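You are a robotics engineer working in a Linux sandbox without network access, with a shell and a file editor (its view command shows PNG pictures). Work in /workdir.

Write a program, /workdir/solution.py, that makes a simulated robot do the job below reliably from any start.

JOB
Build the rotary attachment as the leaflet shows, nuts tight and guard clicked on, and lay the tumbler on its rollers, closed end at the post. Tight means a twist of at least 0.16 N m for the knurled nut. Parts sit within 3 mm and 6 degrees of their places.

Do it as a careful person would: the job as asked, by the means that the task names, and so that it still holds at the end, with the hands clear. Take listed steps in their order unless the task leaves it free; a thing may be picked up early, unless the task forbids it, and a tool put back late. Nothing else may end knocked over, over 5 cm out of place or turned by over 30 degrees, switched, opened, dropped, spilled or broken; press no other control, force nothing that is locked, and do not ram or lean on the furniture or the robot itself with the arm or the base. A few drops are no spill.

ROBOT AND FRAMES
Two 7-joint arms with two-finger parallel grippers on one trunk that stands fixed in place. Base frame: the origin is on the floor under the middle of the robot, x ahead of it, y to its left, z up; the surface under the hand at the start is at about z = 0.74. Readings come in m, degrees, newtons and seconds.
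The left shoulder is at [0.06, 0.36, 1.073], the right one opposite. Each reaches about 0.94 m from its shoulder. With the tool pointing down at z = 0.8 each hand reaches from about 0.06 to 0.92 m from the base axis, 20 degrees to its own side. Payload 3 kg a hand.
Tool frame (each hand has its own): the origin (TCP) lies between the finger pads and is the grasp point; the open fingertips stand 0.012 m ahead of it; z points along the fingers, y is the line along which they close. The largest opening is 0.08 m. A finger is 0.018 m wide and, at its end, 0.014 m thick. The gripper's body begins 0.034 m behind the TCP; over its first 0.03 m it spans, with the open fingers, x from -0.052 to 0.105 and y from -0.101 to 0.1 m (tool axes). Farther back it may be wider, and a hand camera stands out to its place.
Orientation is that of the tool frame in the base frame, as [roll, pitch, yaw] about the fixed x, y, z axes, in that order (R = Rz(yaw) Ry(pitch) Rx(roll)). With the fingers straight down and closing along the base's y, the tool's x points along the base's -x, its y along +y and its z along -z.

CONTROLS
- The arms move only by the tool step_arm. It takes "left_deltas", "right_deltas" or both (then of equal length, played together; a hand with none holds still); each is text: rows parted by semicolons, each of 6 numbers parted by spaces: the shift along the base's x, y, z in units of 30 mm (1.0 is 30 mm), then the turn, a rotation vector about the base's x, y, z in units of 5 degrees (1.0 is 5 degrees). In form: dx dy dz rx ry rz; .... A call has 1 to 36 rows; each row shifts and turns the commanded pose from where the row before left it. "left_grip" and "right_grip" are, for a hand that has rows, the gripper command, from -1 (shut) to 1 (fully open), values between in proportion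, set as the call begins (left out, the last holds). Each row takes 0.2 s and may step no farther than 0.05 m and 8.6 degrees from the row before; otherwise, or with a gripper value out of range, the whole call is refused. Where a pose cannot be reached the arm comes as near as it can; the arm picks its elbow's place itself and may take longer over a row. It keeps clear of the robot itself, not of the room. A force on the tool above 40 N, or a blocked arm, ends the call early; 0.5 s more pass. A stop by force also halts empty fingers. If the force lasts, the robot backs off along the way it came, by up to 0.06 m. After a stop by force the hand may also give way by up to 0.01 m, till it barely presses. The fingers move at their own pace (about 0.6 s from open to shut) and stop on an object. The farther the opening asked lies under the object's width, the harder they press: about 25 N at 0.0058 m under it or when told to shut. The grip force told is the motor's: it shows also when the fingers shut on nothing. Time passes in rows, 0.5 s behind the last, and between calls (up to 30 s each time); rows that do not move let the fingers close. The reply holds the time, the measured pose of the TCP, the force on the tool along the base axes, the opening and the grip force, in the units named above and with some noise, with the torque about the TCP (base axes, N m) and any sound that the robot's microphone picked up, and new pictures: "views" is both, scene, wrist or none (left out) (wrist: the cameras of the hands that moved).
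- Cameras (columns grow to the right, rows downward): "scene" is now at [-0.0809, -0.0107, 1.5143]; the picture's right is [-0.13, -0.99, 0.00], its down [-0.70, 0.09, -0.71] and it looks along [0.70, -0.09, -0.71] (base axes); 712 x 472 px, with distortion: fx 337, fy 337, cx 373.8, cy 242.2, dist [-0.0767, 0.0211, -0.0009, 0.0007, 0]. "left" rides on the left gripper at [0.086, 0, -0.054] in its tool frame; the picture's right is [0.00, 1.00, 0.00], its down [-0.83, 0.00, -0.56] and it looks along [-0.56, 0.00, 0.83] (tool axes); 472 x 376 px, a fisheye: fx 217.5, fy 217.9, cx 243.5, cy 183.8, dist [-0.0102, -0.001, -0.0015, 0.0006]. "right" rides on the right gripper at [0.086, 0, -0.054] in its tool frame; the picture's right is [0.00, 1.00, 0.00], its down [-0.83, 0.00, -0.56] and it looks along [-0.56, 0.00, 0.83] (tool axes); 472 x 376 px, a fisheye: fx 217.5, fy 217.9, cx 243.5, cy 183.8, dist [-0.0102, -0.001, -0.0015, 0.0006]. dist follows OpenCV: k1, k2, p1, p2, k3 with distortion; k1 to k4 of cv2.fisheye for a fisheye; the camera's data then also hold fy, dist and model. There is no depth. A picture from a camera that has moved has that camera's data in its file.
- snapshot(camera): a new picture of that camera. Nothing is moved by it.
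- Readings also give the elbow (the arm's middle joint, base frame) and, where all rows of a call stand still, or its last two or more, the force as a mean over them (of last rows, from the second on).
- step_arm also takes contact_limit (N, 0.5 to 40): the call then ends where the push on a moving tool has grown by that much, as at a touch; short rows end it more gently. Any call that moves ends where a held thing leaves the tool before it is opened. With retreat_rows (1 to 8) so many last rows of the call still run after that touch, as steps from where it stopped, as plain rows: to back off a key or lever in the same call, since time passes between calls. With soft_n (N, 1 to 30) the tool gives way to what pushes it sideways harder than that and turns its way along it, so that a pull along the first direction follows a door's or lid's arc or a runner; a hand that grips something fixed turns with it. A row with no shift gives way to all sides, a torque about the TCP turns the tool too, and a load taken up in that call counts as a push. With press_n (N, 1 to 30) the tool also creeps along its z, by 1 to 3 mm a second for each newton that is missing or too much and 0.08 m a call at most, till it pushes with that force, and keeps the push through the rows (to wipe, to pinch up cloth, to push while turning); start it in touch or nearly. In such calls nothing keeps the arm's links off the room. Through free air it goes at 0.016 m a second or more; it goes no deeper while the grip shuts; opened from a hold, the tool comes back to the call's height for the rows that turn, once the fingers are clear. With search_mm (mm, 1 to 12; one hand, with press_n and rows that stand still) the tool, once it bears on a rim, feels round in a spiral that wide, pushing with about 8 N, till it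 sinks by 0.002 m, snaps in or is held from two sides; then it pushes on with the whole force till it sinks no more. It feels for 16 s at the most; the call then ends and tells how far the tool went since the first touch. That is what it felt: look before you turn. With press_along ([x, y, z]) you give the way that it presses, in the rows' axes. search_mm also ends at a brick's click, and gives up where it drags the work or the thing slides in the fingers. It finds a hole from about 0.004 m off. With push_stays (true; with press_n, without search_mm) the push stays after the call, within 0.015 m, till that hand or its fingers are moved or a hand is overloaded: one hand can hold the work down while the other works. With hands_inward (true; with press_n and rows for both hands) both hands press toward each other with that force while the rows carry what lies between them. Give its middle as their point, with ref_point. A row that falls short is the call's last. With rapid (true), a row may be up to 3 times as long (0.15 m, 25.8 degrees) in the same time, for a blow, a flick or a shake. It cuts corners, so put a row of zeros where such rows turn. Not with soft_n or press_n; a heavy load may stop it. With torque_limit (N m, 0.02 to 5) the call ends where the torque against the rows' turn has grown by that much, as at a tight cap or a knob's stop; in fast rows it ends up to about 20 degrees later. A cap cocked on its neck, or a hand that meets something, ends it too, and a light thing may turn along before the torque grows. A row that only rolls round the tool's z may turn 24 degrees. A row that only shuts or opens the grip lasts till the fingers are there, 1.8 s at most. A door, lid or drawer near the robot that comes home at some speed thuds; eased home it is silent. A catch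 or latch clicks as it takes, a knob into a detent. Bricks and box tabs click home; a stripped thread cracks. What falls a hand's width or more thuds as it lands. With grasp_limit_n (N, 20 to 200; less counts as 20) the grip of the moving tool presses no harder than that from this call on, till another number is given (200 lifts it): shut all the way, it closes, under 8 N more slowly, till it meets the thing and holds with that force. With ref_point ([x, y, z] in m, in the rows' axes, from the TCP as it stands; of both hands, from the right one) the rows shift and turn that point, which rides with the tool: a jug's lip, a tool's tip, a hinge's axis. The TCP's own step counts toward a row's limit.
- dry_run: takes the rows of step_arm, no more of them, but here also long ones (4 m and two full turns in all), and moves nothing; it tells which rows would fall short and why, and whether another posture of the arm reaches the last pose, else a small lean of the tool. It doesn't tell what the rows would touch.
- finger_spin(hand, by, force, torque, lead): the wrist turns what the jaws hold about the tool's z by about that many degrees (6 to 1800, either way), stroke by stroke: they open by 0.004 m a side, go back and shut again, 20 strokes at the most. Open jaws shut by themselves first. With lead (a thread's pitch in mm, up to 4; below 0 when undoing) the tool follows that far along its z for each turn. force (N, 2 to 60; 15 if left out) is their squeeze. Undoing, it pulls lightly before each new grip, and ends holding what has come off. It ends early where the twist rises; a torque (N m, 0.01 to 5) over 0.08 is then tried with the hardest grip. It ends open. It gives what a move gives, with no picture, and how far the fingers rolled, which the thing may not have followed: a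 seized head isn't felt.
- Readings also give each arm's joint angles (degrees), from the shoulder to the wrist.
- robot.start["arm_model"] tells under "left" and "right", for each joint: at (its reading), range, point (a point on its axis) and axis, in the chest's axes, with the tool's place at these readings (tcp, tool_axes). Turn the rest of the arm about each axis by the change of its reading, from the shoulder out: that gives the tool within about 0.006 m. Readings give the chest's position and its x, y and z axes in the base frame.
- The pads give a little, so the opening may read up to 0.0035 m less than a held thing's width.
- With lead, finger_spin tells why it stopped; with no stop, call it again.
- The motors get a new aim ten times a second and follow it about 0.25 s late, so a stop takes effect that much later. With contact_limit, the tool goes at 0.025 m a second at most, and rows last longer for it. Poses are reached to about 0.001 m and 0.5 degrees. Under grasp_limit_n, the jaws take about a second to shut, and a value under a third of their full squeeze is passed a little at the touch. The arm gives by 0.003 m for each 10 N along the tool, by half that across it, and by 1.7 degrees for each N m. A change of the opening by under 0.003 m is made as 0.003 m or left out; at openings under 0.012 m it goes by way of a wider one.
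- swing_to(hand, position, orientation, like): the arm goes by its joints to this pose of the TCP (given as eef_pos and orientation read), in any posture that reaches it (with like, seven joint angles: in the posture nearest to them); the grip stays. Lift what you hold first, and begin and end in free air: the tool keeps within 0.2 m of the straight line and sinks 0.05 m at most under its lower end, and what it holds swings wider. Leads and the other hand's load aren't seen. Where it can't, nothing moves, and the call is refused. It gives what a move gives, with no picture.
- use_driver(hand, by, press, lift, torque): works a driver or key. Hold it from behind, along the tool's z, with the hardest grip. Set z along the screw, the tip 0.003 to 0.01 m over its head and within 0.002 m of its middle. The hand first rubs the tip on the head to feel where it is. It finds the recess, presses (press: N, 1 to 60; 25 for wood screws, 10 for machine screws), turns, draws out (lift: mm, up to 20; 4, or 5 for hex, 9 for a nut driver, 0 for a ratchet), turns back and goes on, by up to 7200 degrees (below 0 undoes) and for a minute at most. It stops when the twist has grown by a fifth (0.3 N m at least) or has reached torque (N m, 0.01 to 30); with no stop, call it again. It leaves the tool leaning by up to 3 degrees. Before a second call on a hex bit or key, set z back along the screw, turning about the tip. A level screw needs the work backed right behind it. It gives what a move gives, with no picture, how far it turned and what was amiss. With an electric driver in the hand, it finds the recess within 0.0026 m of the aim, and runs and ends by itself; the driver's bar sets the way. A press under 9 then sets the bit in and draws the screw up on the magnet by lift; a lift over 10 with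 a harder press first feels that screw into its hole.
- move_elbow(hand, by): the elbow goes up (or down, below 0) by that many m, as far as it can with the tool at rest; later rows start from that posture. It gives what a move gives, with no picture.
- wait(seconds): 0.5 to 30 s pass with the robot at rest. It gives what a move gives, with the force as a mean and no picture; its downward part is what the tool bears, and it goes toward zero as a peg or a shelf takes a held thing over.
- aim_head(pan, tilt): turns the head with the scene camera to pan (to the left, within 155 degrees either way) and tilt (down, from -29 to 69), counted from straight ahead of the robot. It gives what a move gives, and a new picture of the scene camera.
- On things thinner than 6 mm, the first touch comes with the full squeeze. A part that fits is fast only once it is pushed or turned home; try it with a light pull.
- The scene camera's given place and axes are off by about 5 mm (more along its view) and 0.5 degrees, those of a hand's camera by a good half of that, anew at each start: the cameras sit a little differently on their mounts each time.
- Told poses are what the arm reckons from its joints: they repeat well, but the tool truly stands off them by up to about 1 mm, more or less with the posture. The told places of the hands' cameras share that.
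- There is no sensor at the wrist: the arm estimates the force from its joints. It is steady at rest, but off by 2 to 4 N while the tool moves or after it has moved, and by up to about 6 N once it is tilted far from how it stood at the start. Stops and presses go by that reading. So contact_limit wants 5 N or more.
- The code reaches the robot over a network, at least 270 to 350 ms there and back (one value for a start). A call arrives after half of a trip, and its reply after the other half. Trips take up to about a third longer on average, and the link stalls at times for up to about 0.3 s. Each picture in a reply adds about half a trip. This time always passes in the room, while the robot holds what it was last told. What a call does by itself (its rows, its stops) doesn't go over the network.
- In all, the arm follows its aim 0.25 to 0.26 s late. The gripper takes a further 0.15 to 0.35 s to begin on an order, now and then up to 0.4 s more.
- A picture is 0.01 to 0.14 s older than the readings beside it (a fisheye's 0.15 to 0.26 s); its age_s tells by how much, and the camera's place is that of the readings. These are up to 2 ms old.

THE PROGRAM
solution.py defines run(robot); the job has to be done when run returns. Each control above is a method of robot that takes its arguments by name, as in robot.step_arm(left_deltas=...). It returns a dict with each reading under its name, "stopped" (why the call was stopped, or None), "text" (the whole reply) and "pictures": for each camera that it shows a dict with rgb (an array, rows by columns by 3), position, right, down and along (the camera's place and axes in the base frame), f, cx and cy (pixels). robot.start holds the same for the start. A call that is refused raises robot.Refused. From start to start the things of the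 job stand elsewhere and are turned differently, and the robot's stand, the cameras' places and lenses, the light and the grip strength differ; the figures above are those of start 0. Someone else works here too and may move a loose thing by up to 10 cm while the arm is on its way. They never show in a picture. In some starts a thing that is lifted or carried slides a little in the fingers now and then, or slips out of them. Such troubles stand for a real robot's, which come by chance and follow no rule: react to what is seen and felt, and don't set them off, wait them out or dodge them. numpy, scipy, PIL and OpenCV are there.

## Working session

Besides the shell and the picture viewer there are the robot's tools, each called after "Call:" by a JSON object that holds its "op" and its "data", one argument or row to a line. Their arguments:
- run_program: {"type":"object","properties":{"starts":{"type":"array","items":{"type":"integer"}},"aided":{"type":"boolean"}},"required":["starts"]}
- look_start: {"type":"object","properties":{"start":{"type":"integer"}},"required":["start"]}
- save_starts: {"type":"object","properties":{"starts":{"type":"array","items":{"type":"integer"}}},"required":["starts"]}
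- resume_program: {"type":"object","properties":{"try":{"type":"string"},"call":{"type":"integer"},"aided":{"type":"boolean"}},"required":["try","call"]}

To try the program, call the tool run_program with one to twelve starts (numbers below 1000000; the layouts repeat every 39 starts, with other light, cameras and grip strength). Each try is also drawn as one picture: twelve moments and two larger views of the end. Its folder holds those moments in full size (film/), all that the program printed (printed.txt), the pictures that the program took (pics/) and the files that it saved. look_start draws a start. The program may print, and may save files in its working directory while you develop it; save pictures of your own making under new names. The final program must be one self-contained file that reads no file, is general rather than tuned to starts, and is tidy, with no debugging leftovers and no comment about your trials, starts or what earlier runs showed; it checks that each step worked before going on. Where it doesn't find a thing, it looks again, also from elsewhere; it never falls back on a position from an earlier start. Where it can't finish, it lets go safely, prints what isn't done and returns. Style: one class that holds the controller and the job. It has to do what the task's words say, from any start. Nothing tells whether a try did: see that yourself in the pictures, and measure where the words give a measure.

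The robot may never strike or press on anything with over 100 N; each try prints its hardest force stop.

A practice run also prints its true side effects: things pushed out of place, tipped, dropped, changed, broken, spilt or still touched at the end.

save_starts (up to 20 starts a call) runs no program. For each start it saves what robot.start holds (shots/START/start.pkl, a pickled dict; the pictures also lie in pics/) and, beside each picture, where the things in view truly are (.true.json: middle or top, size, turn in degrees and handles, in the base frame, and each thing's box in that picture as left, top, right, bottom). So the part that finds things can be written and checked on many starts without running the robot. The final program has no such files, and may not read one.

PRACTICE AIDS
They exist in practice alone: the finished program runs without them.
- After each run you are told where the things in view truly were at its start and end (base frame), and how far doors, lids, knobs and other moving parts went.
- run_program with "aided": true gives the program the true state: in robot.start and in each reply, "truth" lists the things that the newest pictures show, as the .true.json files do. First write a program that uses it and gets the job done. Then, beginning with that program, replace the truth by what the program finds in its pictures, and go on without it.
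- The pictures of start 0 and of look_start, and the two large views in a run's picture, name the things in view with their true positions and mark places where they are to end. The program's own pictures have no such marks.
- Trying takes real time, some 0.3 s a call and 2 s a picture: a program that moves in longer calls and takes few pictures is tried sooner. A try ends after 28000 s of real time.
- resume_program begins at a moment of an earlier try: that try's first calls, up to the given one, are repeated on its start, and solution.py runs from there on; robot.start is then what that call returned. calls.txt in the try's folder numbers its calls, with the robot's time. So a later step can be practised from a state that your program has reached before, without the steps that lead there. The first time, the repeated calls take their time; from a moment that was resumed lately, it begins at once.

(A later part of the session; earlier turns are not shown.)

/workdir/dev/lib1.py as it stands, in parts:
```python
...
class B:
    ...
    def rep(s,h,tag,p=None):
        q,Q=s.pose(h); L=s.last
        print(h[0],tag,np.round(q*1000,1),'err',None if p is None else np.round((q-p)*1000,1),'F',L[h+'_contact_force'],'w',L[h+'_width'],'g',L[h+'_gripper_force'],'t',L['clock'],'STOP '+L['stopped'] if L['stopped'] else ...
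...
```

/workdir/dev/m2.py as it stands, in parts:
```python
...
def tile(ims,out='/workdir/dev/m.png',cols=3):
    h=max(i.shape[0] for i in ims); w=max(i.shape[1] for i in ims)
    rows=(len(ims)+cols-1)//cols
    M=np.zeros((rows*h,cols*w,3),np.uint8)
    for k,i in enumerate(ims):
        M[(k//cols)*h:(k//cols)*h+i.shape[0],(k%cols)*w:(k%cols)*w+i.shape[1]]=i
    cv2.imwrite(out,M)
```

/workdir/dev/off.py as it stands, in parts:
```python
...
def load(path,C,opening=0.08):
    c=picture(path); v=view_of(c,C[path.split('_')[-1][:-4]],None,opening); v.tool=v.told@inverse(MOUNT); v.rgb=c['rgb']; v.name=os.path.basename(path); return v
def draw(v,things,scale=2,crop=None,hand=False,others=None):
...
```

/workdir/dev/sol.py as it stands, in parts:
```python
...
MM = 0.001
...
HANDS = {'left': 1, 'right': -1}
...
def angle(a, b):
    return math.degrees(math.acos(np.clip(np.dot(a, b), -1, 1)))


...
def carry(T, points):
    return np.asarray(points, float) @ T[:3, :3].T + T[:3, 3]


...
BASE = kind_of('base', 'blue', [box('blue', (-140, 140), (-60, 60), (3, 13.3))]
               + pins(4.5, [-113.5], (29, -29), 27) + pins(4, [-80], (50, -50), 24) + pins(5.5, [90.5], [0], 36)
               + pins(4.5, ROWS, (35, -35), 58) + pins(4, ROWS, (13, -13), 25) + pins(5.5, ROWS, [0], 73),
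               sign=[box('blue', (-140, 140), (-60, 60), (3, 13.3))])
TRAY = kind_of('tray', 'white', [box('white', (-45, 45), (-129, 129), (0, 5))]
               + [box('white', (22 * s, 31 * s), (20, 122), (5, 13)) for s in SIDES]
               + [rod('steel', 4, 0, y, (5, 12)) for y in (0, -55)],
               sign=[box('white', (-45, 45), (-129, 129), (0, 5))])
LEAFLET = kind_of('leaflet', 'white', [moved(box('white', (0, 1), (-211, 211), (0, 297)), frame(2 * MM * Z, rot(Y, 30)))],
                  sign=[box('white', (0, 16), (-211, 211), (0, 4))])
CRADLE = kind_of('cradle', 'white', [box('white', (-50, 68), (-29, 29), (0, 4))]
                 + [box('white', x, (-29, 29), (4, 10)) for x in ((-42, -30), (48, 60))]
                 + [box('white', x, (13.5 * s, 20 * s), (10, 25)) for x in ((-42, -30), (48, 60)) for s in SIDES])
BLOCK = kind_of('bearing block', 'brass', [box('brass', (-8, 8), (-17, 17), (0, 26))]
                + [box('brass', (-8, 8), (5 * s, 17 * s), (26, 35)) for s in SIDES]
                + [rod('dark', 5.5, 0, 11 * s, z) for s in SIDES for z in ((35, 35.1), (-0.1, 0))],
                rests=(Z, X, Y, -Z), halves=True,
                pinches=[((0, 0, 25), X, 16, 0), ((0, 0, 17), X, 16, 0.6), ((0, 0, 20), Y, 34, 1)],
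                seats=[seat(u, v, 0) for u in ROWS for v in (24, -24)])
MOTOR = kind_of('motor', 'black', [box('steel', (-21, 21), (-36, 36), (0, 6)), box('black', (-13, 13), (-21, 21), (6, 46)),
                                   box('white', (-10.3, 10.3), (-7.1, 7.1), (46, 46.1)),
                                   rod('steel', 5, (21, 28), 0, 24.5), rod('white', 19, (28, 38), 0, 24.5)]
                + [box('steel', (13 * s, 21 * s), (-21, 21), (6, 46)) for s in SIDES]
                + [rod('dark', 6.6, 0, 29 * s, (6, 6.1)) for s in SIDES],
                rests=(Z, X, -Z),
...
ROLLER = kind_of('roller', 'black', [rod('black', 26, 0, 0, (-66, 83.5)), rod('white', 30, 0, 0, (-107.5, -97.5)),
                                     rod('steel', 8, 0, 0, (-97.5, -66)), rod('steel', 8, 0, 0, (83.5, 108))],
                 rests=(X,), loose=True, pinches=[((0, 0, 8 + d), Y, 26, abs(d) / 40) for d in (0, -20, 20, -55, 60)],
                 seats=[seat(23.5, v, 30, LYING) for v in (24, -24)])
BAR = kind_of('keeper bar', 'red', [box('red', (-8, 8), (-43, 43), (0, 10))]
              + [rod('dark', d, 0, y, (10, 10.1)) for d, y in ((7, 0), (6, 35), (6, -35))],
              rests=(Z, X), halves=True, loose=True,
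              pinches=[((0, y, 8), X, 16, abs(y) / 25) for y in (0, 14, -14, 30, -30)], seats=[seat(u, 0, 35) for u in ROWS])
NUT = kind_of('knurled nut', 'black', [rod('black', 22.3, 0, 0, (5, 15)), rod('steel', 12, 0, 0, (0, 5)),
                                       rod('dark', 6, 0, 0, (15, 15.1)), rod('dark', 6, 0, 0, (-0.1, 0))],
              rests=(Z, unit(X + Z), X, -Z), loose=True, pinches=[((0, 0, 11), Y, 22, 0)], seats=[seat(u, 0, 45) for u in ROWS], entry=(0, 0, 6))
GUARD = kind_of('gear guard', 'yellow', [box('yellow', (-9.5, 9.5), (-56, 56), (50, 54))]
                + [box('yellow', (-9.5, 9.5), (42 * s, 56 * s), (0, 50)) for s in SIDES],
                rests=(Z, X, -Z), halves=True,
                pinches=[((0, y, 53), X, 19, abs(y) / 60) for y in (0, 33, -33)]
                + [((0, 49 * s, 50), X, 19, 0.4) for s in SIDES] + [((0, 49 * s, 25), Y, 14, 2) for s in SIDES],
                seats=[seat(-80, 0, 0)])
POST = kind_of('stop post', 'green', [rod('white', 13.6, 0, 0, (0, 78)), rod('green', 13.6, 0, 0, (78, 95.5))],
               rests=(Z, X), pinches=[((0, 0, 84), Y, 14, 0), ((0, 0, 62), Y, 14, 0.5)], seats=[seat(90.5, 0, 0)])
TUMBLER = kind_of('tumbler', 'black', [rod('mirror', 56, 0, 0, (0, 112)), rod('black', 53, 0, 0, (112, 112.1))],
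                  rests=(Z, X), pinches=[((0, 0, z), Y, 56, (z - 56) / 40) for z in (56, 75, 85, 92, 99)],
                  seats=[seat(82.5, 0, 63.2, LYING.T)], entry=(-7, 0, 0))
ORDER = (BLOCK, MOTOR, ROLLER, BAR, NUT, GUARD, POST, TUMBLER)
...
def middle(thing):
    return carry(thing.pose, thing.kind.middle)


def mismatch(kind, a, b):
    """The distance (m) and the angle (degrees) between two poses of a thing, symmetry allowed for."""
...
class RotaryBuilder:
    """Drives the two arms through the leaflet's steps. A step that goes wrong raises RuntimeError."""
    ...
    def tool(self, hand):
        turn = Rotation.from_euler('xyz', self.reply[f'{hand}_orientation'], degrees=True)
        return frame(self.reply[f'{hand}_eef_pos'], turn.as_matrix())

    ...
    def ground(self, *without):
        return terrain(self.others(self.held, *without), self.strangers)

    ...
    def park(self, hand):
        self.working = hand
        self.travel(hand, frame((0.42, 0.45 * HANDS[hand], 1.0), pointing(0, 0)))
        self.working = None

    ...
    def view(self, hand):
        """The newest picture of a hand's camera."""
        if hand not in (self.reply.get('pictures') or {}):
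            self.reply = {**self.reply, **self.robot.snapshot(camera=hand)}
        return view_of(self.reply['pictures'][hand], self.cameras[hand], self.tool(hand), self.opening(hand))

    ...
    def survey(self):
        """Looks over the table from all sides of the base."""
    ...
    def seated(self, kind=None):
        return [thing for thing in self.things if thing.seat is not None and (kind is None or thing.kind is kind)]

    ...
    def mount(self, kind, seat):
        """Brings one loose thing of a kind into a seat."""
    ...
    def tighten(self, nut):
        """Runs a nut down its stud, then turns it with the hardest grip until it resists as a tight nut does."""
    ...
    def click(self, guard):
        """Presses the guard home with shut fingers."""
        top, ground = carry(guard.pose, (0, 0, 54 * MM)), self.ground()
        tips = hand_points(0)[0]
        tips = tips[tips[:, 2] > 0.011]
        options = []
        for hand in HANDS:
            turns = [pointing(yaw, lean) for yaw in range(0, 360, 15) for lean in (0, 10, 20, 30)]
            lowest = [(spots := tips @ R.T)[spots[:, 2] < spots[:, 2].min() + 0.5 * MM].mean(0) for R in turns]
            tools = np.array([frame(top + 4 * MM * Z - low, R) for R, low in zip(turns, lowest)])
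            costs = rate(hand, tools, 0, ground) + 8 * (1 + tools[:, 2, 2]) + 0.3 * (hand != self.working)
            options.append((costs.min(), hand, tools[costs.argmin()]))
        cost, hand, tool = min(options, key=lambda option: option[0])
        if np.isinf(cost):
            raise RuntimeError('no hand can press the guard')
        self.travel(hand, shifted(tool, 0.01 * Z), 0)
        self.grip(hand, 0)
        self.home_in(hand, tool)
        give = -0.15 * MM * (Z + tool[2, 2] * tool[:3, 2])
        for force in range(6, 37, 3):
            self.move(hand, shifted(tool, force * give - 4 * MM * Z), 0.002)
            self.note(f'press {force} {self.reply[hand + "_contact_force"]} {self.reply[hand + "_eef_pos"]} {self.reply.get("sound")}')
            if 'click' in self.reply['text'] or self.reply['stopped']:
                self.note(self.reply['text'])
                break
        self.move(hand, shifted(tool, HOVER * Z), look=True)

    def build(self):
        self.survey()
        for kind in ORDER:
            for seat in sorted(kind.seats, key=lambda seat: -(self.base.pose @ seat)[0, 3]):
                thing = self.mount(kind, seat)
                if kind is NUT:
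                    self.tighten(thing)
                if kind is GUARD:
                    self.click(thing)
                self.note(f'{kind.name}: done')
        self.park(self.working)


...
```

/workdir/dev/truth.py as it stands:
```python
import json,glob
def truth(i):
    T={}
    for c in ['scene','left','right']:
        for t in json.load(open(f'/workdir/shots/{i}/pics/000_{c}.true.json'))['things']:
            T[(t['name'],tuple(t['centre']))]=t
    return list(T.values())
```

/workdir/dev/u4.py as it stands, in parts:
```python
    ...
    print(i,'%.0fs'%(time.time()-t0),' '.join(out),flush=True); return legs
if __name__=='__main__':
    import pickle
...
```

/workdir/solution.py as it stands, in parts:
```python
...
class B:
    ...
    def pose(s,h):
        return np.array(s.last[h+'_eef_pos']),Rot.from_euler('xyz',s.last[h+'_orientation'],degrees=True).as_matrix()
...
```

View /workdir/start0/pics/000_scene.png

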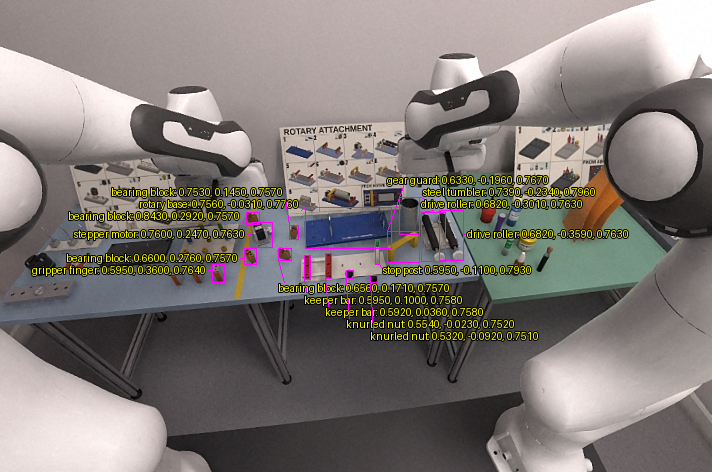

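```bash
cd /workdir; python - <<'E'
import re
p='parts/f_job.py'; s=open(p).read()
i=s.index('    def build(self):')
s=s[:i]+'''    def occupant(self, kind, seat):
        return next((thing for thing in self.seated(kind) if mismatch(kind, thing.seat, seat)[0] < 5 * MM), None)

    def build(self):
        if self.strangers is None:
            self.survey()
        for kind in ORDER:
            for seat in sorted(kind.seats, key=lambda seat: (seat[0, 3] > 0, -(self.base.pose @ seat)[0, 3])):
                thing = self.occupant(kind, seat) or self.mount(kind, seat)
                if kind is NUT and not hasattr(thing, 'fast'):
                    self.tighten(thing)
                if kind is GUARD and not hasattr(thing, 'fast'):
                    self.click(thing)
                thing.fast = True
                self.note(f'{kind.name}: done')
        self.park(self.working)


def run(robot):
    RotaryBuilder(robot).build()
'''
open(p,'w').write(s)
E
cat > dev/z_dev.py <<'E'


# ---- development layer (not part of the final file)
import pickle, io, os, time, traceback, zlib
KINDS = {k.name: k for k in (BASE, TRAY, LEAFLET, CRADLE) + ORDER}
TRUE = {'rotary base': BASE, 'bearing block': BLOCK, 'stepper motor': MOTOR, 'drive roller': ROLLER, 'keeper bar': BAR,
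        'knurled nut': NUT, 'gear guard': GUARD, 'stop post': POST, 'steel tumbler': TUMBLER}
class _P(pickle.Pickler):
    def persistent_id(self, o):
        if isinstance(o, Record) and getattr(o, 'name', None) in KINDS: return o.name
class _U(pickle.Unpickler):
    def persistent_load(self, n): return KINDS[n]
def _dumps(o):
    f = io.BytesIO(); _P(f).dump(o); return f.getvalue()
def read_log(folder):
    out = []
    with open(folder + '/log.pkl', 'rb') as f:
        while True:
            try: out.append(pickle.load(f))
            except Exception: return out
def reply_of(entry):
    r = dict(entry['reply']); r['pictures'] = {k: {**p, 'rgb': cv2.imdecode(p['rgb'], 1)} for k, p in (r.get('pictures') or {}).items()}; return r
def restore(b, log, n):
    """state as it was when call n had just been asked for"""
    es = [e for e in log if e['n'] <= n]
    vars(b).update(_U(io.BytesIO(es[-1]['state'])).load())
    maps = [e['maps'] for e in es if e['maps']]
    if maps: b.strangers, b.table_top = pickle.loads(zlib.decompress(maps[-1]))
class Tap:
    def __init__(s, robot): s.r = robot; s.start = robot.start; s.Refused = robot.Refused; s.n = 0; s.sig = None; s.f = open('log.pkl', 'wb'); s.truth = {}
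    def write(s, name, kw, reply):
        b = s.b; saved = [(t, vars(t).pop('relief', None)) for t in b.things + [b.held] * bool(b.held)]
        state = _dumps({k: v for k, v in vars(b).items() if k not in ('robot', 'reply', 'strangers', 'table_top')})
        for t, r in saved:
            if r is not None: t.relief = r
        sig = None if b.strangers is None else float(b.strangers.sum(dtype=np.float64))
        maps = zlib.compress(pickle.dumps((b.strangers, b.table_top)), 1) if sig != s.sig else None; s.sig = sig
        r = dict(reply); r['pictures'] = {k: {**p, 'rgb': cv2.imencode('.png', np.asarray(p['rgb']))[1]} for k, p in (r.get('pictures') or {}).items()}
        stack = '>'.join(f.name for f in traceback.extract_stack() if f.name in vars(RotaryBuilder) and f.name not in ('build', 'play'))
        pickle.dump(dict(n=s.n, name=name, kw=kw, reply=r, state=state, maps=maps, stack=stack), s.f); s.f.flush()
    def __getattr__(s, name):
        def call(**kw):
            reply = getattr(s.r, name)(**kw); s.n += 1; s.write(name, kw, reply)
            if reply.get('stopped') and 'contact_limit' not in kw: s.b.log(f'STOP {reply["stopped"]}')
            return reply
        return call
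def true_error(reply, thing):
    T = reply.get('truth') or []; T = T['things'] if isinstance(T, dict) else T
    c = [(middle(thing) - t['centre'], t) for t in T if TRUE.get(t['name']) is thing.kind]
    if not c: return ''
    d, t = min(c, key=lambda e: np.linalg.norm(e[0]))
    yaw = math.degrees(math.atan2(thing.pose[1, 0], thing.pose[0, 0]))
    return 'err %s yaw %.1f/%s tilt %.1f/%s' % (np.round(d / MM, 1), yaw, t['yaw'], angle(thing.pose[:3, 2], Z), t['tilt'])
class Dev(RotaryBuilder):
    def log(self, text):
        with open('trace.txt', 'a') as f: f.write(f'{self.robot.n:4d} {self.reply["clock"]:6.1f} {text}\n')
    def note(self, text):
        self.log('* %s' % text)
        if not str(text).endswith(': done'): print(f'{self.robot.n} {str(text)[:110]}')
    def tell(self, tag, t): self.log('  %s %s q%.2f %s %s' % (tag, t.kind.name, getattr(t, 'quality', -1), np.round(middle(t) / MM).astype(int), true_error(self.reply, t)))
    def map_table(self, views):
        super().map_table(views)
        for t in self.things:
            if t.kind is not CRADLE: self.tell('map', t)
    def confirm(self, thing, view):
        was = middle(thing); super().confirm(thing, view); self.tell('confirm(moved %.1f)' % (np.linalg.norm(middle(thing) - was) / MM), thing)
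    def sight_held(self, view):
        was = self.held.in_hand
        try: super().sight_held(view)
        finally: self.tell('held(slid %s %.1f)' % (np.round((carry(self.held.in_hand, self.held.kind.middle) - carry(was, self.held.kind.middle)) / MM, 1), mismatch(self.held.kind, was, self.held.in_hand)[1]), self.held)
    def sight_base(self, views):
        was = self.base.pose; ok = super().sight_base(views); self.tell('base(%s moved %s %.2f)' % (ok, np.round((self.base.pose - was)[:2, 3] / MM, 1), mismatch(BASE, was, self.base.pose)[1]), self.base); return ok
    def sits(self, thing, seat, views):
        ok = super().sits(thing, seat, views); self.tell('sits(%s off %.1f)' % (ok, thing.off / MM), thing); return ok
    def take(self, leg):
        self.log('take %s %s %s cost %.1f leans %s tight %d' % (leg.thing.kind.name, leg.hand, 'final' if leg.final else 'hop', leg.cost, [round(angle(t[:3, 2], -Z)) for t in leg.tools if t is not None], leg.ground.slack))
        return super().take(leg)
def run(robot):
    tap = Tap(robot); b = tap.b = Dev(tap); tap.write('start', {}, robot.start)
    if RESUME:
        restore(b, read_log('/workdir/runs/' + RESUME[0]), RESUME[1] + 1); tap.n = RESUME[1]
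    try: ENTRY(b)
    except Exception:
        b.log(traceback.format_exc()); print(traceback.format_exc()[-500:])
    print('end', tap.n, 'calls', b.reply['clock'], 's; cpu %.0f' % time.process_time())
ENTRY = lambda b: b.build()
RESUME = None
E
cat > build.sh <<'E'
#!/bin/sh
# ./build.sh            -> dev/sol.py (with dev layer)
# ./build.sh go [extra] -> also solution.py with dev layer (+ extra line);  ./build.sh final -> clean solution.py
cd /workdir && cat parts/[a-y]_*.py dev/z_dev.py > dev/sol.py
if [ "$1" = "go" ]; then cp dev/sol.py solution.py; echo "$2" >> solution.py; fi
if [ "$1" = "final" ]; then cat parts/[a-y]_*.py > solution.py; fi
E
./build.sh go; python -c "import solution"; ls runs/012_start0; head -5 runs/012_start0/calls.txt | cut -c1-200
```

```text
calls.txt
film
film.png
pics
printed.txt
solution.py
1 1.5 s step_arm
2 4.0 s step_arm
3 6.4 s step_arm
4 8.4 s step_arm
5 10.0 s step_arm
```

Call:
{"op": "run_program", "data": {
  "starts": [0,2],
  "aided": true
}}

```text
start 0: the program ran to its end; ended at 248 s after 89 calls; force stops 0; side effects: none; picture: runs/013_start0/film.png
truly, at the start (base frame, m): rotary base middle [0.756, -0.031, 0.776], turned -86.0 degrees; bearing block middle [0.753, 0.145, 0.757], turned 77.0 degrees; bearing block middle [0.656, 0.171, 0.757], turned 151.0 degrees; bearing block middle [0.66, 0.276, 0.757], turned -53.0 degrees; bearing block middle [0.843, 0.292, 0.757], turned -27.0 degrees; stepper motor middle [0.76, 0.247, 0.763], turned -71.0 degrees; drive roller middle [0.682, -0.301, 0.763], turned -90.0 degrees; drive roller middle [0.682, -0.359, 0.763], turned -90.0 degrees; keeper bar middle [0.595, 0.1, 0.758], turned -90.0 degrees; keeper bar middle [0.592, 0.036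, 0.758], turned -92.0 degrees; stop post middle [0.595, -0.11, 0.793], turned 0.0 degrees; steel tumbler middle [0.739, -0.234, 0.796], turned -13.0 degrees; knurled nut middle [0.554, -0.023, 0.752], turned -52.0 degrees; knurled nut middle [0.532, -0.092, 0.751], turned -94.0 degrees; gear guard middle [0.633, -0.196, 0.767], turned 31.0 degrees; gripper finger middle [0.595, 0.36, 0.764], turned 8.0 degrees
truly, at the end (base frame, m): rotary base middle [0.756, -0.031, 0.776], turned -86.0 degrees; bearing block middle [0.776, 0.025, 0.771], turned 94.0 degrees; bearing block middle [0.728, 0.022, 0.771], turned -86.0 degrees; bearing block middle [0.787, -0.147, 0.771], turned 93.0 degrees; bearing block middle [0.711, -0.017, 0.771], turned 37.0 degrees; stepper motor middle [0.662, 0.276, 0.763], turned 90.0 degrees; drive roller middle [0.682, -0.301, 0.763], turned -90.0 degrees; drive roller middle [0.682, -0.359, 0.763], turned -90.0 degrees; keeper bar middle [0.595, 0.1, 0.758], turned -90.0 degrees; keeper bar middle [0.592, 0.036, 0.758], turned -92.0 degrees; stop post middle [0.595, -0.11, 0.793], turned 0.0 degrees; steel tumbler middle [0.541, -0.399, 0.796], turned -44.0 degrees; knurled nut middle [0.554, -0.023, 0.752], turned -52.0 degrees; knurled nut middle [0.532, -0.092, 0.751], turned -94.0 degrees; gear guard middle [0.633, -0.196, 0.767], turned 31.0 degrees; leaflet middle [0.942, -0.045, 0.873], turned -91.0 degrees
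76 the bearing block stopped 39 mm above its place
81 the bearing block stopped 41 mm above its place
87 the bearing block stopped 41 mm above its place
88 the bearing block does not go in
      ~~~~~~~~~~~~~^^^^^^^^^^^^^^^^^^^^^
  File "solution.py", line 1302, in set_down
    self.travel(hand, shifted(tool, 0.018 * Z))
    ~~~~~~~~~~~^^^^^^^^^^^^^^^^^^^^^^^^^^^^^^^^
  File "solution.py", line 982, in travel
    if not self.play(hand, path, opening, look):
           ~~~~~~~~~^^^^^^^^^^^^^^^^^^^^^^^^^^^
  File "solution.py", line 936, in play
    raise RuntimeError(f'the {self.held.kind.name} slipped out of the fingers')
RuntimeError: the bearing block slipped out of the fingers

end 89 calls 248.3 s; cpu 26

start 2: the program ran to its end; ended at 461 s after 177 calls; force stops 0; side effects: rt keeper0 is still touched; picture: runs/013_start2/film.png
truly, at the start (base frame, m): rotary base middle [0.801, 0.054, 0.776], turned -96.0 degrees; bearing block middle [0.629, 0.205, 0.757], turned 73.0 degrees; bearing block middle [0.741, 0.31, 0.757], turned -54.0 degrees; bearing block middle [0.833, 0.244, 0.757], turned 123.0 degrees; bearing block middle [0.813, 0.303, 0.757], turned 144.0 degrees; stepper motor middle [0.638, 0.293, 0.763], turned 157.0 degrees; drive roller middle [0.732, -0.251, 0.763], turned -90.0 degrees; drive roller middle [0.732, -0.309, 0.763], turned -90.0 degrees; keeper bar middle [0.645, 0.147, 0.758], turned -87.0 degrees; keeper bar middle [0.645, 0.1, 0.758], turned -90.0 degrees; stop post middle [0.645, -0.06, 0.793], turned 0.0 degrees; steel tumbler middle [0.671, -0.171, 0.796], turned 29.0 degrees; knurled nut middle [0.66, 0.051, 0.752], turned -2.0 degrees; knurled nut middle [0.594, -0.045, 0.75], turned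 -79.0 degrees; gear guard middle [0.592, -0.192, 0.767], turned -173.0 degrees; gripper finger middle [0.645, 0.41, 0.764], turned 8.0 degrees
truly, at the end (base frame, m): rotary base middle [0.801, 0.054, 0.776], turned -96.0 degrees; bearing block middle [0.782, 0.111, 0.771], turned 84.0 degrees; bearing block middle [0.764, -0.061, 0.771], turned 84.0 degrees; bearing block middle [0.831, 0.105, 0.771], turned 83.0 degrees; bearing block middle [0.811, -0.065, 0.771], turned 84.0 degrees; stepper motor middle [0.812, 0.158, 0.777], turned -96.0 degrees; drive roller middle [0.774, 0.032, 0.784], turned 174.0 degrees; drive roller middle [0.822, 0.027, 0.784], turned 173.0 degrees; keeper bar middle [0.788, -0.063, 0.83], turned 84.0 degrees; keeper bar middle [0.807, 0.108, 0.794], turned 84.0 degrees; stop post middle [0.645, -0.06, 0.793], turned 0.0 degrees; steel tumbler middle [0.671, -0.171, 0.796], turned 29.0 degrees; knurled nut middle [0.66, 0.051, 0.752], turned -2.0 degrees; knurled nut middle [0.594, -0.045, 0.75], turned -79.0 degrees; gear guard middle [0.592, -0.192, 0.767], turned -173.0 degrees; leaflet middle [0.989, -0.005, 0.873], turned -90.0 degrees
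52 the bearing block stopped 41 mm above its place
56 the bearing block stopped 42 mm above its place
62 the bearing block stopped 39 mm above its place
63 the bearing block does not go in
81 the motor is not where it was; looking for it
90 the motor stopped 16 mm above its place
95 the motor stopped 16 mm above its place
99 the motor stopped 15 mm above its place
100 the motor does not go in
144 the keeper bar stopped 9 mm above its place
148 the keeper bar stopped 10 mm above its place
165 the keeper bar stopped 10 mm above its place
171 the keeper bar stopped 4 mm above its place
176 the keeper bar stopped 4 mm above its place
177 the keeper bar does not go in
da>
    ENTRY = lambda b: b.build()
                      ~~~~~~~^^
  File "solution.py", line 1489, in build
    thing = self.occupant(kind, seat) or self.mount(kind, seat)
                                         ~~~~~~~~~~^^^^^^^^^^^^
  File "solution.py", line 1402, in mount
    self.recover()
    ~~~~~~~~~~~~^^
  File "solution.py", line 1376, in recover
    raise RuntimeError(f'there is no place to put the {thing.kind.name} down')
RuntimeError: there is no place to put the keeper bar down

end 177 calls 460.9 s; cpu 37
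```

```bash
cd /workdir; ls runs/013_start0; grep -v '^ *File\|^   *[~^a-z]' runs/013_start0/trace.txt | cut -c1-170
```

```text
calls.txt
film
film.png
log.pkl
pics
printed.txt
solution.py
trace.txt
   9   32.4   map base q0.74 [757 -30 778] err [0.9 0.7 2.1] yaw -86.4/-86.0 tilt 0.0/0
   9   32.4   map leaflet q0.72 [925 -43 870] 
   9   32.4   map roller q0.81 [ 682 -360  763] err [-0.4 -0.7  0.1] yaw -7.8/-90.0 tilt 90.5/90
   9   32.4   map roller q0.72 [ 682 -300  763] err [-0.3  0.6  0.2] yaw -1.4/-90.0 tilt 90.4/90
   9   32.4   map tumbler q0.59 [ 739 -234  796] err [ 0.4 -0.2  0.1] yaw 0.5/-13.0 tilt 0.0/0
   9   32.4   map motor q0.77 [760 249 763] err [0.5 1.6 0. ] yaw -70.8/-71.0 tilt 0.0/0
   9   32.4   map gear guard q0.72 [ 634 -196  767] err [ 0.5 -0.1 -0. ] yaw -148.8/31.0 tilt 0.0/0
   9   32.4   map keeper bar q0.82 [593  36 758] err [ 1.3  0.5 -0.1] yaw 87.7/-92.0 tilt 0.4/0
   9   32.4   map keeper bar q0.81 [596 101 758] err [ 0.8  0.8 -0.3] yaw 90.3/-90.0 tilt 2.1/0
   9   32.4   map bearing block q0.71 [753 146 758] err [0.2 0.9 0.6] yaw -103.6/77.0 tilt 0.0/0
   9   32.4   map bearing block q0.69 [660 277 758] err [0.  1.3 0.6] yaw -52.3/-53.0 tilt 0.0/0
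   9   32.4   map bearing block q0.67 [843 294 758] err [0.3 1.8 0.6] yaw 151.0/-27.0 tilt 0.0/0
   9   32.4   map bearing block q0.68 [656 172 758] err [0.3 1.  0.6] yaw 151.8/151.0 tilt 0.0/0
   9   32.4   map knurled nut q0.70 [555 -23 753] err [1.4 0.5 0.5] yaw 0.0/-52.0 tilt 1.8/0
   9   32.4   map knurled nut q0.66 [532 -92 751] err [0.3 0.4 0.1] yaw 85.2/-94.0 tilt 90.0/90
   9   32.4 take bearing block left final cost 1.6 leans [8, 7] tight 0
  10   48.9   confirm(moved 0.9) bearing block q0.83 [754 145 758] err [1.  0.4 0.6] yaw 77.0/77.0 tilt 0.0/0
  14   57.3   held(slid [-0.9  0.7 -0.2] 0.3) bearing block q0.82 [777  26 838] err [2.4 0.9 0.4] yaw 93.8/94.0 tilt 0.5/0
  14   57.3   base(True moved [-1.  -0.7] 0.31) base q0.75 [756 -31 778] err [-0.1 -0.1  2. ] yaw -86.1/-86.0 tilt 0.0/0
  15   58.9   held(slid [ 0.7  0.2 -0.4] 0.2) bearing block q0.82 [776  26 824] err [1.4 1.6 1.1] yaw 93.8/94.0 tilt 0.2/0
  15   58.9   base(True moved [0.8 0.8] 0.02) base q0.73 [757 -30 778] err [0.7 0.7 2. ] yaw -86.1/-86.0 tilt 0.0/0
  21   69.1   base(True moved [0.6 0.3] 0.05) base q0.71 [757 -30 778] err [1.3 1.  2. ] yaw -86.2/-86.0 tilt 0.0/0
  21   69.1   sits(True off 0.5) bearing block q0.69 [778  26 771] err [1.7 1.1 0. ] yaw 94.3/94.0 tilt 0.3/0
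  21   69.1 * bearing block: done
  21   69.1 take bearing block left final cost 0.9 leans [7, 8] tight 0
  22   75.8   confirm(moved 2.0) bearing block q0.80 [655 170 758] err [-1.  -0.6  0.6] yaw -28.7/151.0 tilt 0.0/0
  26   88.0   held(slid [ 0.4  0.5 -0.9] 0.4) bearing block q0.83 [729  24 839] err [1.1 0.9 0.8] yaw 93.4/-87.0 tilt 0.4/0
  26   88.0   base(True moved [-0.1 -0.6] 0.02) base q0.79 [757 -31 778] err [1.1 0.4 2. ] yaw -86.1/-86.0 tilt 0.0/0
  27   89.5   held(slid [ 0.1  0.2 -0.1] 0.2) bearing block q0.83 [729  22 824] err [1.5 1.1 1.1] yaw 94.2/-86.0 tilt 0.4/0
  27   89.5   base(True moved [-0.1  0.6] 0.05) base q0.80 [757 -30 778] err [1. 1. 2.] yaw -86.1/-86.0 tilt 0.0/0
  31   97.5   base(True moved [ 0.6 -0.2] 0.19) base q0.78 [758 -30 778] err [1.6 0.8 2. ] yaw -86.3/-86.0 tilt 0.0/0
  31   97.5   sits(True off 1.1) bearing block q0.83 [729  23 772] err [1.4 0.5 1.3] yaw 94.2/-86.0 tilt 1.3/0
  31   97.5 * bearing block: done
  31   97.5 take bearing block left hop cost 5.6 leans [0, 0, 8] tight 0
  32  101.1   confirm(moved 1.8) bearing block q0.73 [662 278 758] err [1.6 2.2 0.6] yaw 127.0/-53.0 tilt 0.0/0
  39  118.2   confirm(moved 2.2) bearing block q0.79 [625 142 758] err [ 0.5 -0.9  0.6] yaw -0.8/180.0 tilt 0.0/0
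  39  118.2 take bearing block right final cost 2.0 leans [0, 0] tight 0
  41  128.9   confirm(moved 1.1) bearing block q0.74 [626 143 758] err [ 1.4 -0.2  0.6] yaw 179.7/180.0 tilt 0.0/0
  45  139.7   held(slid [-1.8  0.1 -0.3] 0.8) bearing block q0.83 [ 791 -147  838] err [ 1.7 -0.   0.5] yaw 93.8/94.0 tilt 0.5/1
  45  139.7   base(True moved [-1.2 -0.4] 0.18) base q0.73 [756 -31 778] err [0.4 0.4 2. ] yaw -86.5/-86.0 tilt 0.0/0
  46  141.2   held(slid [ 0.8  0.1 -0.5] 0.1) bearing block q0.84 [ 788 -147  824] err [1.7 0.8 1.2] yaw 93.2/93.0 tilt 0.3/1
  46  141.2   base(True moved [-0.4  0.2] 0.01) base q0.66 [756 -30 778] err [0.  0.6 2. ] yaw -86.5/-86.0 tilt 0.0/0
  50  149.5   base(True moved [0.4 0.1] 0.08) base q0.67 [756 -30 778] err [0.4 0.6 2. ] yaw -86.4/-86.0 tilt 0.0/0
  50  149.5   sits(True off 0.6) bearing block q0.66 [ 788 -147  771] err [0.9 0.4 0.1] yaw 93.6/93.0 tilt 0.2/0
  50  149.5 * bearing block: done
  50  149.5 take tumbler right hop cost 2.1 leans [0, 0] tight 0
  51  154.9   confirm(moved 0.5) tumbler q0.59 [ 740 -234  796] err [0.6 0.2 0.1] yaw 60.6/-13.0 tilt 0.0/0
  58  170.5   confirm(moved 0.4) tumbler q0.58 [ 543 -399  796] err [1.5 0.  0.1] yaw 30.1/-44.0 tilt 0.0/0
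  58  170.5 take motor left hop cost 1.4 leans [15, 15] tight 0
  60  182.3   confirm(moved 2.3) motor q0.69 [759 250 763] err [-1.   3.3  0.1] yaw -70.0/-71.0 tilt 0.0/0
  68  204.6   confirm(moved 2.6) motor q0.65 [662 274 763] err [-0.3 -1.5  0.1] yaw 90.2/90.0 tilt 0.0/0
  68  204.6 take bearing block left final cost 6.5 leans [37, 38] tight 0
  69  208.3   confirm(moved 2.9) bearing block q0.69 [842 291 758] err [-1.3 -0.7  0.6] yaw -26.6/-27.0 tilt 0.0/0
  73  218.7   held(slid [-2.3 -0.8  0.1] 0.6) bearing block q0.66 [ 739 -149  836] err [-2.4  0.6 -1.7] yaw -86.8/-87.0 tilt 0.6/1
  73  218.7   base(True moved [-2.7 -0.1] 0.05) base q0.68 [754 -30 778] err [-2.3  0.6  2. ] yaw -86.3/-86.0 tilt 0.0/0
  74  220.2   held(slid [0.1 0.1 0.3] 0.1) bearing block q0.67 [ 737 -150  824] err [-2.6 -0.2 -0.8] yaw -86.2/-86.0 tilt 0.1/1
  74  220.2   base(True moved [-0.1 -0.1] 0.09) base q0.69 [754 -31 778] err [-2.4  0.5  2. ] yaw -86.2/-86.0 tilt 0.0/0
  76  223.6 * the bearing block stopped 39 mm above its place
  78  226.3   held(slid [-0.2 -0.1  0.1] 0.4) bearing block q0.65 [ 737 -151  839] err [-2.7  0.  -1. ] yaw -86.3/-86.0 tilt 0.5/2
  78  226.3   base(True moved [-0.2 -0.4] 0.13) base q0.68 [753 -31 778] err [-2.6  0.   2. ] yaw -86.4/-86.0 tilt 0.0/0
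  79  227.9   held(slid [-2.3  0.1 -0.1] 5.5) bearing block q0.72 [ 735 -151  822] err [-4.1  0.2 -2.2] yaw -86.3/-86.0 tilt 5.6/1
  79  227.9   base(True moved [0.1 1. ] 0.10) base q0.66 [753 -30 778] err [-2.5  1.1  2. ] yaw -86.3/-86.0 tilt 0.0/0
  81  231.4 * the bearing block stopped 41 mm above its place
  83  234.2   held(slid [0.9 0.1 0.1] 2.5) bearing block q0.67 [ 739 -150  840] err [-3.4 -0.6 -2.4] yaw -86.4/-86.0 tilt 3.0/5
  83  234.2   base(True moved [ 0.3 -1.1] 0.11) base q0.66 [754 -31 778] err [-2.3 -0.   2. ] yaw -86.4/-86.0 tilt 0.0/0
  84  235.7   held(slid [-0.3 -0.2 -0.4] 0.2) bearing block q0.70 [ 737 -150  824] err [-3.8 -0.4 -2. ] yaw -86.3/-86.0 tilt 0.4/2
  84  235.7   base(True moved [-0.8  0.6] 0.08) base q0.62 [753 -30 778] err [-3.1  0.6  2. ] yaw -86.3/-86.0 tilt 0.0/0
  87  240.3 * the bearing block stopped 41 mm above its place
  88  241.8 * the bearing block does not go in
  89  241.8 STOP stopped in row 29 (left hand): the held thing left the tool; the commanded pose is now the measured one
  89  248.3 Traceback (most recent call last):
RuntimeError: the bearing block does not go in

During handling of the above exception, another exception occurred:

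Traceback (most recent call last):
RuntimeError: the bearing block slipped out of the fingers
```

```bash
cd /workdir; cat > dev/lg.py <<'E'
from off import *
class Fake: start={'clock':0}
def folder(r): return r if r.startswith('/') else '/workdir/runs/'+r
_L={}
def log(r):
    if r not in _L: _L[r]=read_log(folder(r))
    return _L[r]
def entry(r,n): return [e for e in log(r) if e['n']==n][0]
def state(r,n,reply=None):
    """builder with the state held when call n was asked for, and the reply of call n (or another)"""
    b=RotaryBuilder(Fake); restore(b,log(r),n); b.reply=reply_of(entry(r,n if reply is None else reply)); return b
def truths(rep):
    T=rep.get('truth') or []; return T['things'] if isinstance(T,dict) else T
def show(r,a,z):
    for e in log(r):
        if a<=e['n']<=z:
            k=e['kw']; p=e['reply']; h='left' if 'left_deltas' in k or k.get('camera')=='left' else 'right'
            rows=k.get(h+'_deltas','').split(';'); o={x:(round(y,2) if isinstance(y,float) else y) for x,y in k.items() if 'deltas' not in x}
            d=np.sum([[float(v) for v in w.split()] for w in rows if w]or[[0]*6],0)*np.array([30,30,30,5,5,5])
            print(e['n'],'%.1f'%p['clock'],h[0],'>'.join(e['stack'].split('>')[-3:]),len(rows),np.round(d,1),o,'->',np.round(np.array(p[h+'_eef_pos'])*1000,1),'F',p[h+'_contact_force'],'w%.1f'%(p[h+'_width']*1000),(p.get('stopped') or '')[:70],p.get('sound') or '')
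def pics(r,ns,scale=2,crop=None,cols=3,kinds=None):
    ims=[]
    for n in ns:
        b=state(r,n+1 if n+1<=log(r)[-1]['n'] else n,n)
        for h in b.reply['pictures']:
            if h not in HANDS: continue
            v=b.view(h); v.rgb=b.reply['pictures'][h]['rgb']; v.name='%d %s'%(n,h)
            ts=sorted(b.things,key=lambda t:(t is not b.held, np.linalg.norm(middle(t)-v.tool[:3,3])))
            ims.append(draw(v,ts,scale,crop))
    tile(ims,cols=cols)
if __name__=='__main__':
    if sys.argv[2]=='p': pics(sys.argv[1],[int(v) for v in sys.argv[3].split(',')],*map(eval,sys.argv[4:]))
    else: show(sys.argv[1],int(sys.argv[2]),int(sys.argv[3]))
E
cd dev; python lg.py 013_start0 69 89; cat m2.py | head -30
```

```text
69 208.3 l take>take>travel 11 [178.1  24.6   0.4  22.   -5.9 -28.3] {'left_grip': -0.35, 'views': 'wrist'} -> [840.3 287.2 830. ] F [-0.1, -1.2, 2.2] w26.1  
70 209.8 l take>take>move 2 [ -1.8  -2.4 -22.4   0.1  -0.3   2.3] {} -> [837.8 284.4 807.4] F [2.0, -1.7, 2.6] w26.1  
71 212.3 l take>take>move 8 [  0.7   0.4 -32.8  -0.3   0.1   0.2] {'contact_limit': 9} -> [839.4 286.2 775. ] F [1.5, -1.7, 2.2] w26.1  
72 213.8 l take>take>grip 1 [0. 0. 0. 0. 0. 0.] {'left_grip': -1.0} -> [838.7 285.5 775.2] F [1.6, -3.0, 1.9] w15.8  
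73 218.7 l mount>insert>travel 20 [-105.3 -436.1   80.9   -2.6   -2.   -60.1] {'views': 'wrist'} -> [ 733.9 -150.5  855.4] F [-1.4, -1.6, -0.4] w15.8  
74 220.2 l mount>insert>travel 2 [ -1.   -0.9 -12.7  -0.    0.6   0.4] {'views': 'wrist'} -> [ 732.6 -151.3  843.5] F [-1.2, -1.8, 1.4] w15.8  
75 221.7 l insert>home_in>move 1 [ 0.1 -0.1 -4.6 -0.1  0.  -0. ] {} -> [ 732.7 -151.6  839.1] F [0.7, -1.2, 1.4] w15.8  
76 223.6 l mount>insert>move 11 [  0.    0.2 -48.8  -0.1   0.   -0. ] {'contact_limit': 8} -> [ 733.1 -151.5  829.3] F [-1.1, -1.4, 0.6] w15.8 stopped in row 5 (left hand): the force on the tool changed by as much 
77 225.1 l mount>insert>move 3 [ 0.  0. 33.  0.  0.  0.] {} -> [ 732.5 -151.   862.6] F [0.3, -1.3, -0.2] w15.8  
78 226.3 l mount>insert>travel 2 [ 0.2 -0.4 -4.8  0.4 -0.1  0. ] {'views': 'wrist'} -> [ 732.7 -152.2  858.5] F [-0.2, -0.7, 1.0] w15.8  
79 227.9 l mount>insert>travel 2 [ -0.5   0.3 -15.4  -0.1  -0.5  -0.1] {'views': 'wrist'} -> [ 732.  -151.8  842.5] F [-0.5, -1.2, 1.3] w15.8  
80 229.5 l insert>home_in>move 2 [ 0.4  1.  -2.5  0.3 -5.5  0.1] {} -> [ 732.9 -151.   840.9] F [-0.9, -1.8, 0.5] w15.8  
81 231.4 l mount>insert>move 11 [ -0.5   0.2 -49.5   0.1  -0.    0. ] {'contact_limit': 8} -> [ 733.  -150.5  832.1] F [-0.4, 0.4, 2.9] w15.8 stopped in row 5 (left hand): the force on the tool changed by as much 
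82 232.9 l mount>insert>move 3 [ 0.   0.  31.3  0.   0.   0. ] {} -> [ 732.6 -150.7  862.9] F [-0.6, -2.0, 0.6] w15.8  
83 234.2 l mount>insert>travel 2 [-0.2 -0.1 -4.   0.1 -0.2 -0.1] {'views': 'wrist'} -> [ 732.8 -150.7  859.3] F [-0.7, -0.8, 0.5] w15.8  
84 235.7 l mount>insert>travel 2 [ -0.3  -1.  -15.7  -0.6   2.9  -0. ] {'views': 'wrist'} -> [ 732.9 -151.3  843.9] F [-0.7, -1.7, 0.9] w15.8  
85 237.1 l insert>home_in>move 1 [-0.5  0.1 -4.4  0.3  0.3  0. ] {} -> [ 731.7 -151.6  839.7] F [-0.8, -1.3, -0.1] w15.8  
86 238.5 l insert>home_in>move 1 [ 0.9  0.6 -0.2 -0.3 -0.2 -0. ] {} -> [ 732.9 -151.1  839.4] F [-1.4, -2.3, -0.3] w15.8  
87 240.3 l mount>insert>move 11 [ -0.5  -0.1 -48.5   0.2   0.2   0.1] {'contact_limit': 8, 'soft_n': 3} -> [ 733.2 -151.4  832. ] F [-0.8, -0.1, 2.2] w15.8 stopped in row 5 (left hand): the force on the tool changed by as much 
88 241.8 l mount>insert>move 3 [ 0.   0.  30.9  0.   0.   0. ] {} -> [ 733.7 -150.5  862.6] F [-0.4, -1.1, 0.3] w15.8  
89 248.3 l recover>set_down>travel 36 [ -52.4  187.2   36.1 -111.1   69.7  155. ] {} -> [696.9 -20.1 899.3] F [0.5, -1.6, 1.3] w0.0 stopped in row 29 (left hand): the held thing left the tool; the comma 
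import sys, cv2, numpy as np, glob, os
def m2(files,out='/workdir/dev/m.png',cols=3,scale=1.3,crop=None,gain=1.0,flip=True):
    ims=[]
    for f in files:
        im=cv2.imread(f)
        if flip and 'scene' not in f and 'film' not in f: im=im[::-1,::-1]
        if crop: im=im[crop[1]:crop[3],crop[0]:crop[2]]
        im=np.clip(255*(im/255.)**(1/gain),0,255).astype(np.uint8)
        im=cv2.resize(im,None,fx=scale,fy=scale,interpolation=cv2.INTER_CUBIC)
        cv2.putText(im,os.path.basename(f),(3,14),0,0.5,(0,255,255),1)
        ims.append(im)
    tile(ims,out,cols)
def tile(ims,out='/workdir/dev/m.png',cols=3):
    h=max(i.shape[0] for i in ims); w=max(i.shape[1] for i in ims)
    rows=(len(ims)+cols-1)//cols
    M=np.zeros((rows*h,cols*w,3),np.uint8)
    for k,i in enumerate(ims):
        M[(k//cols)*h:(k//cols)*h+i.shape[0],(k%cols)*w:(k%cols)*w+i.shape[1]]=i
    cv2.imwrite(out,M)
```

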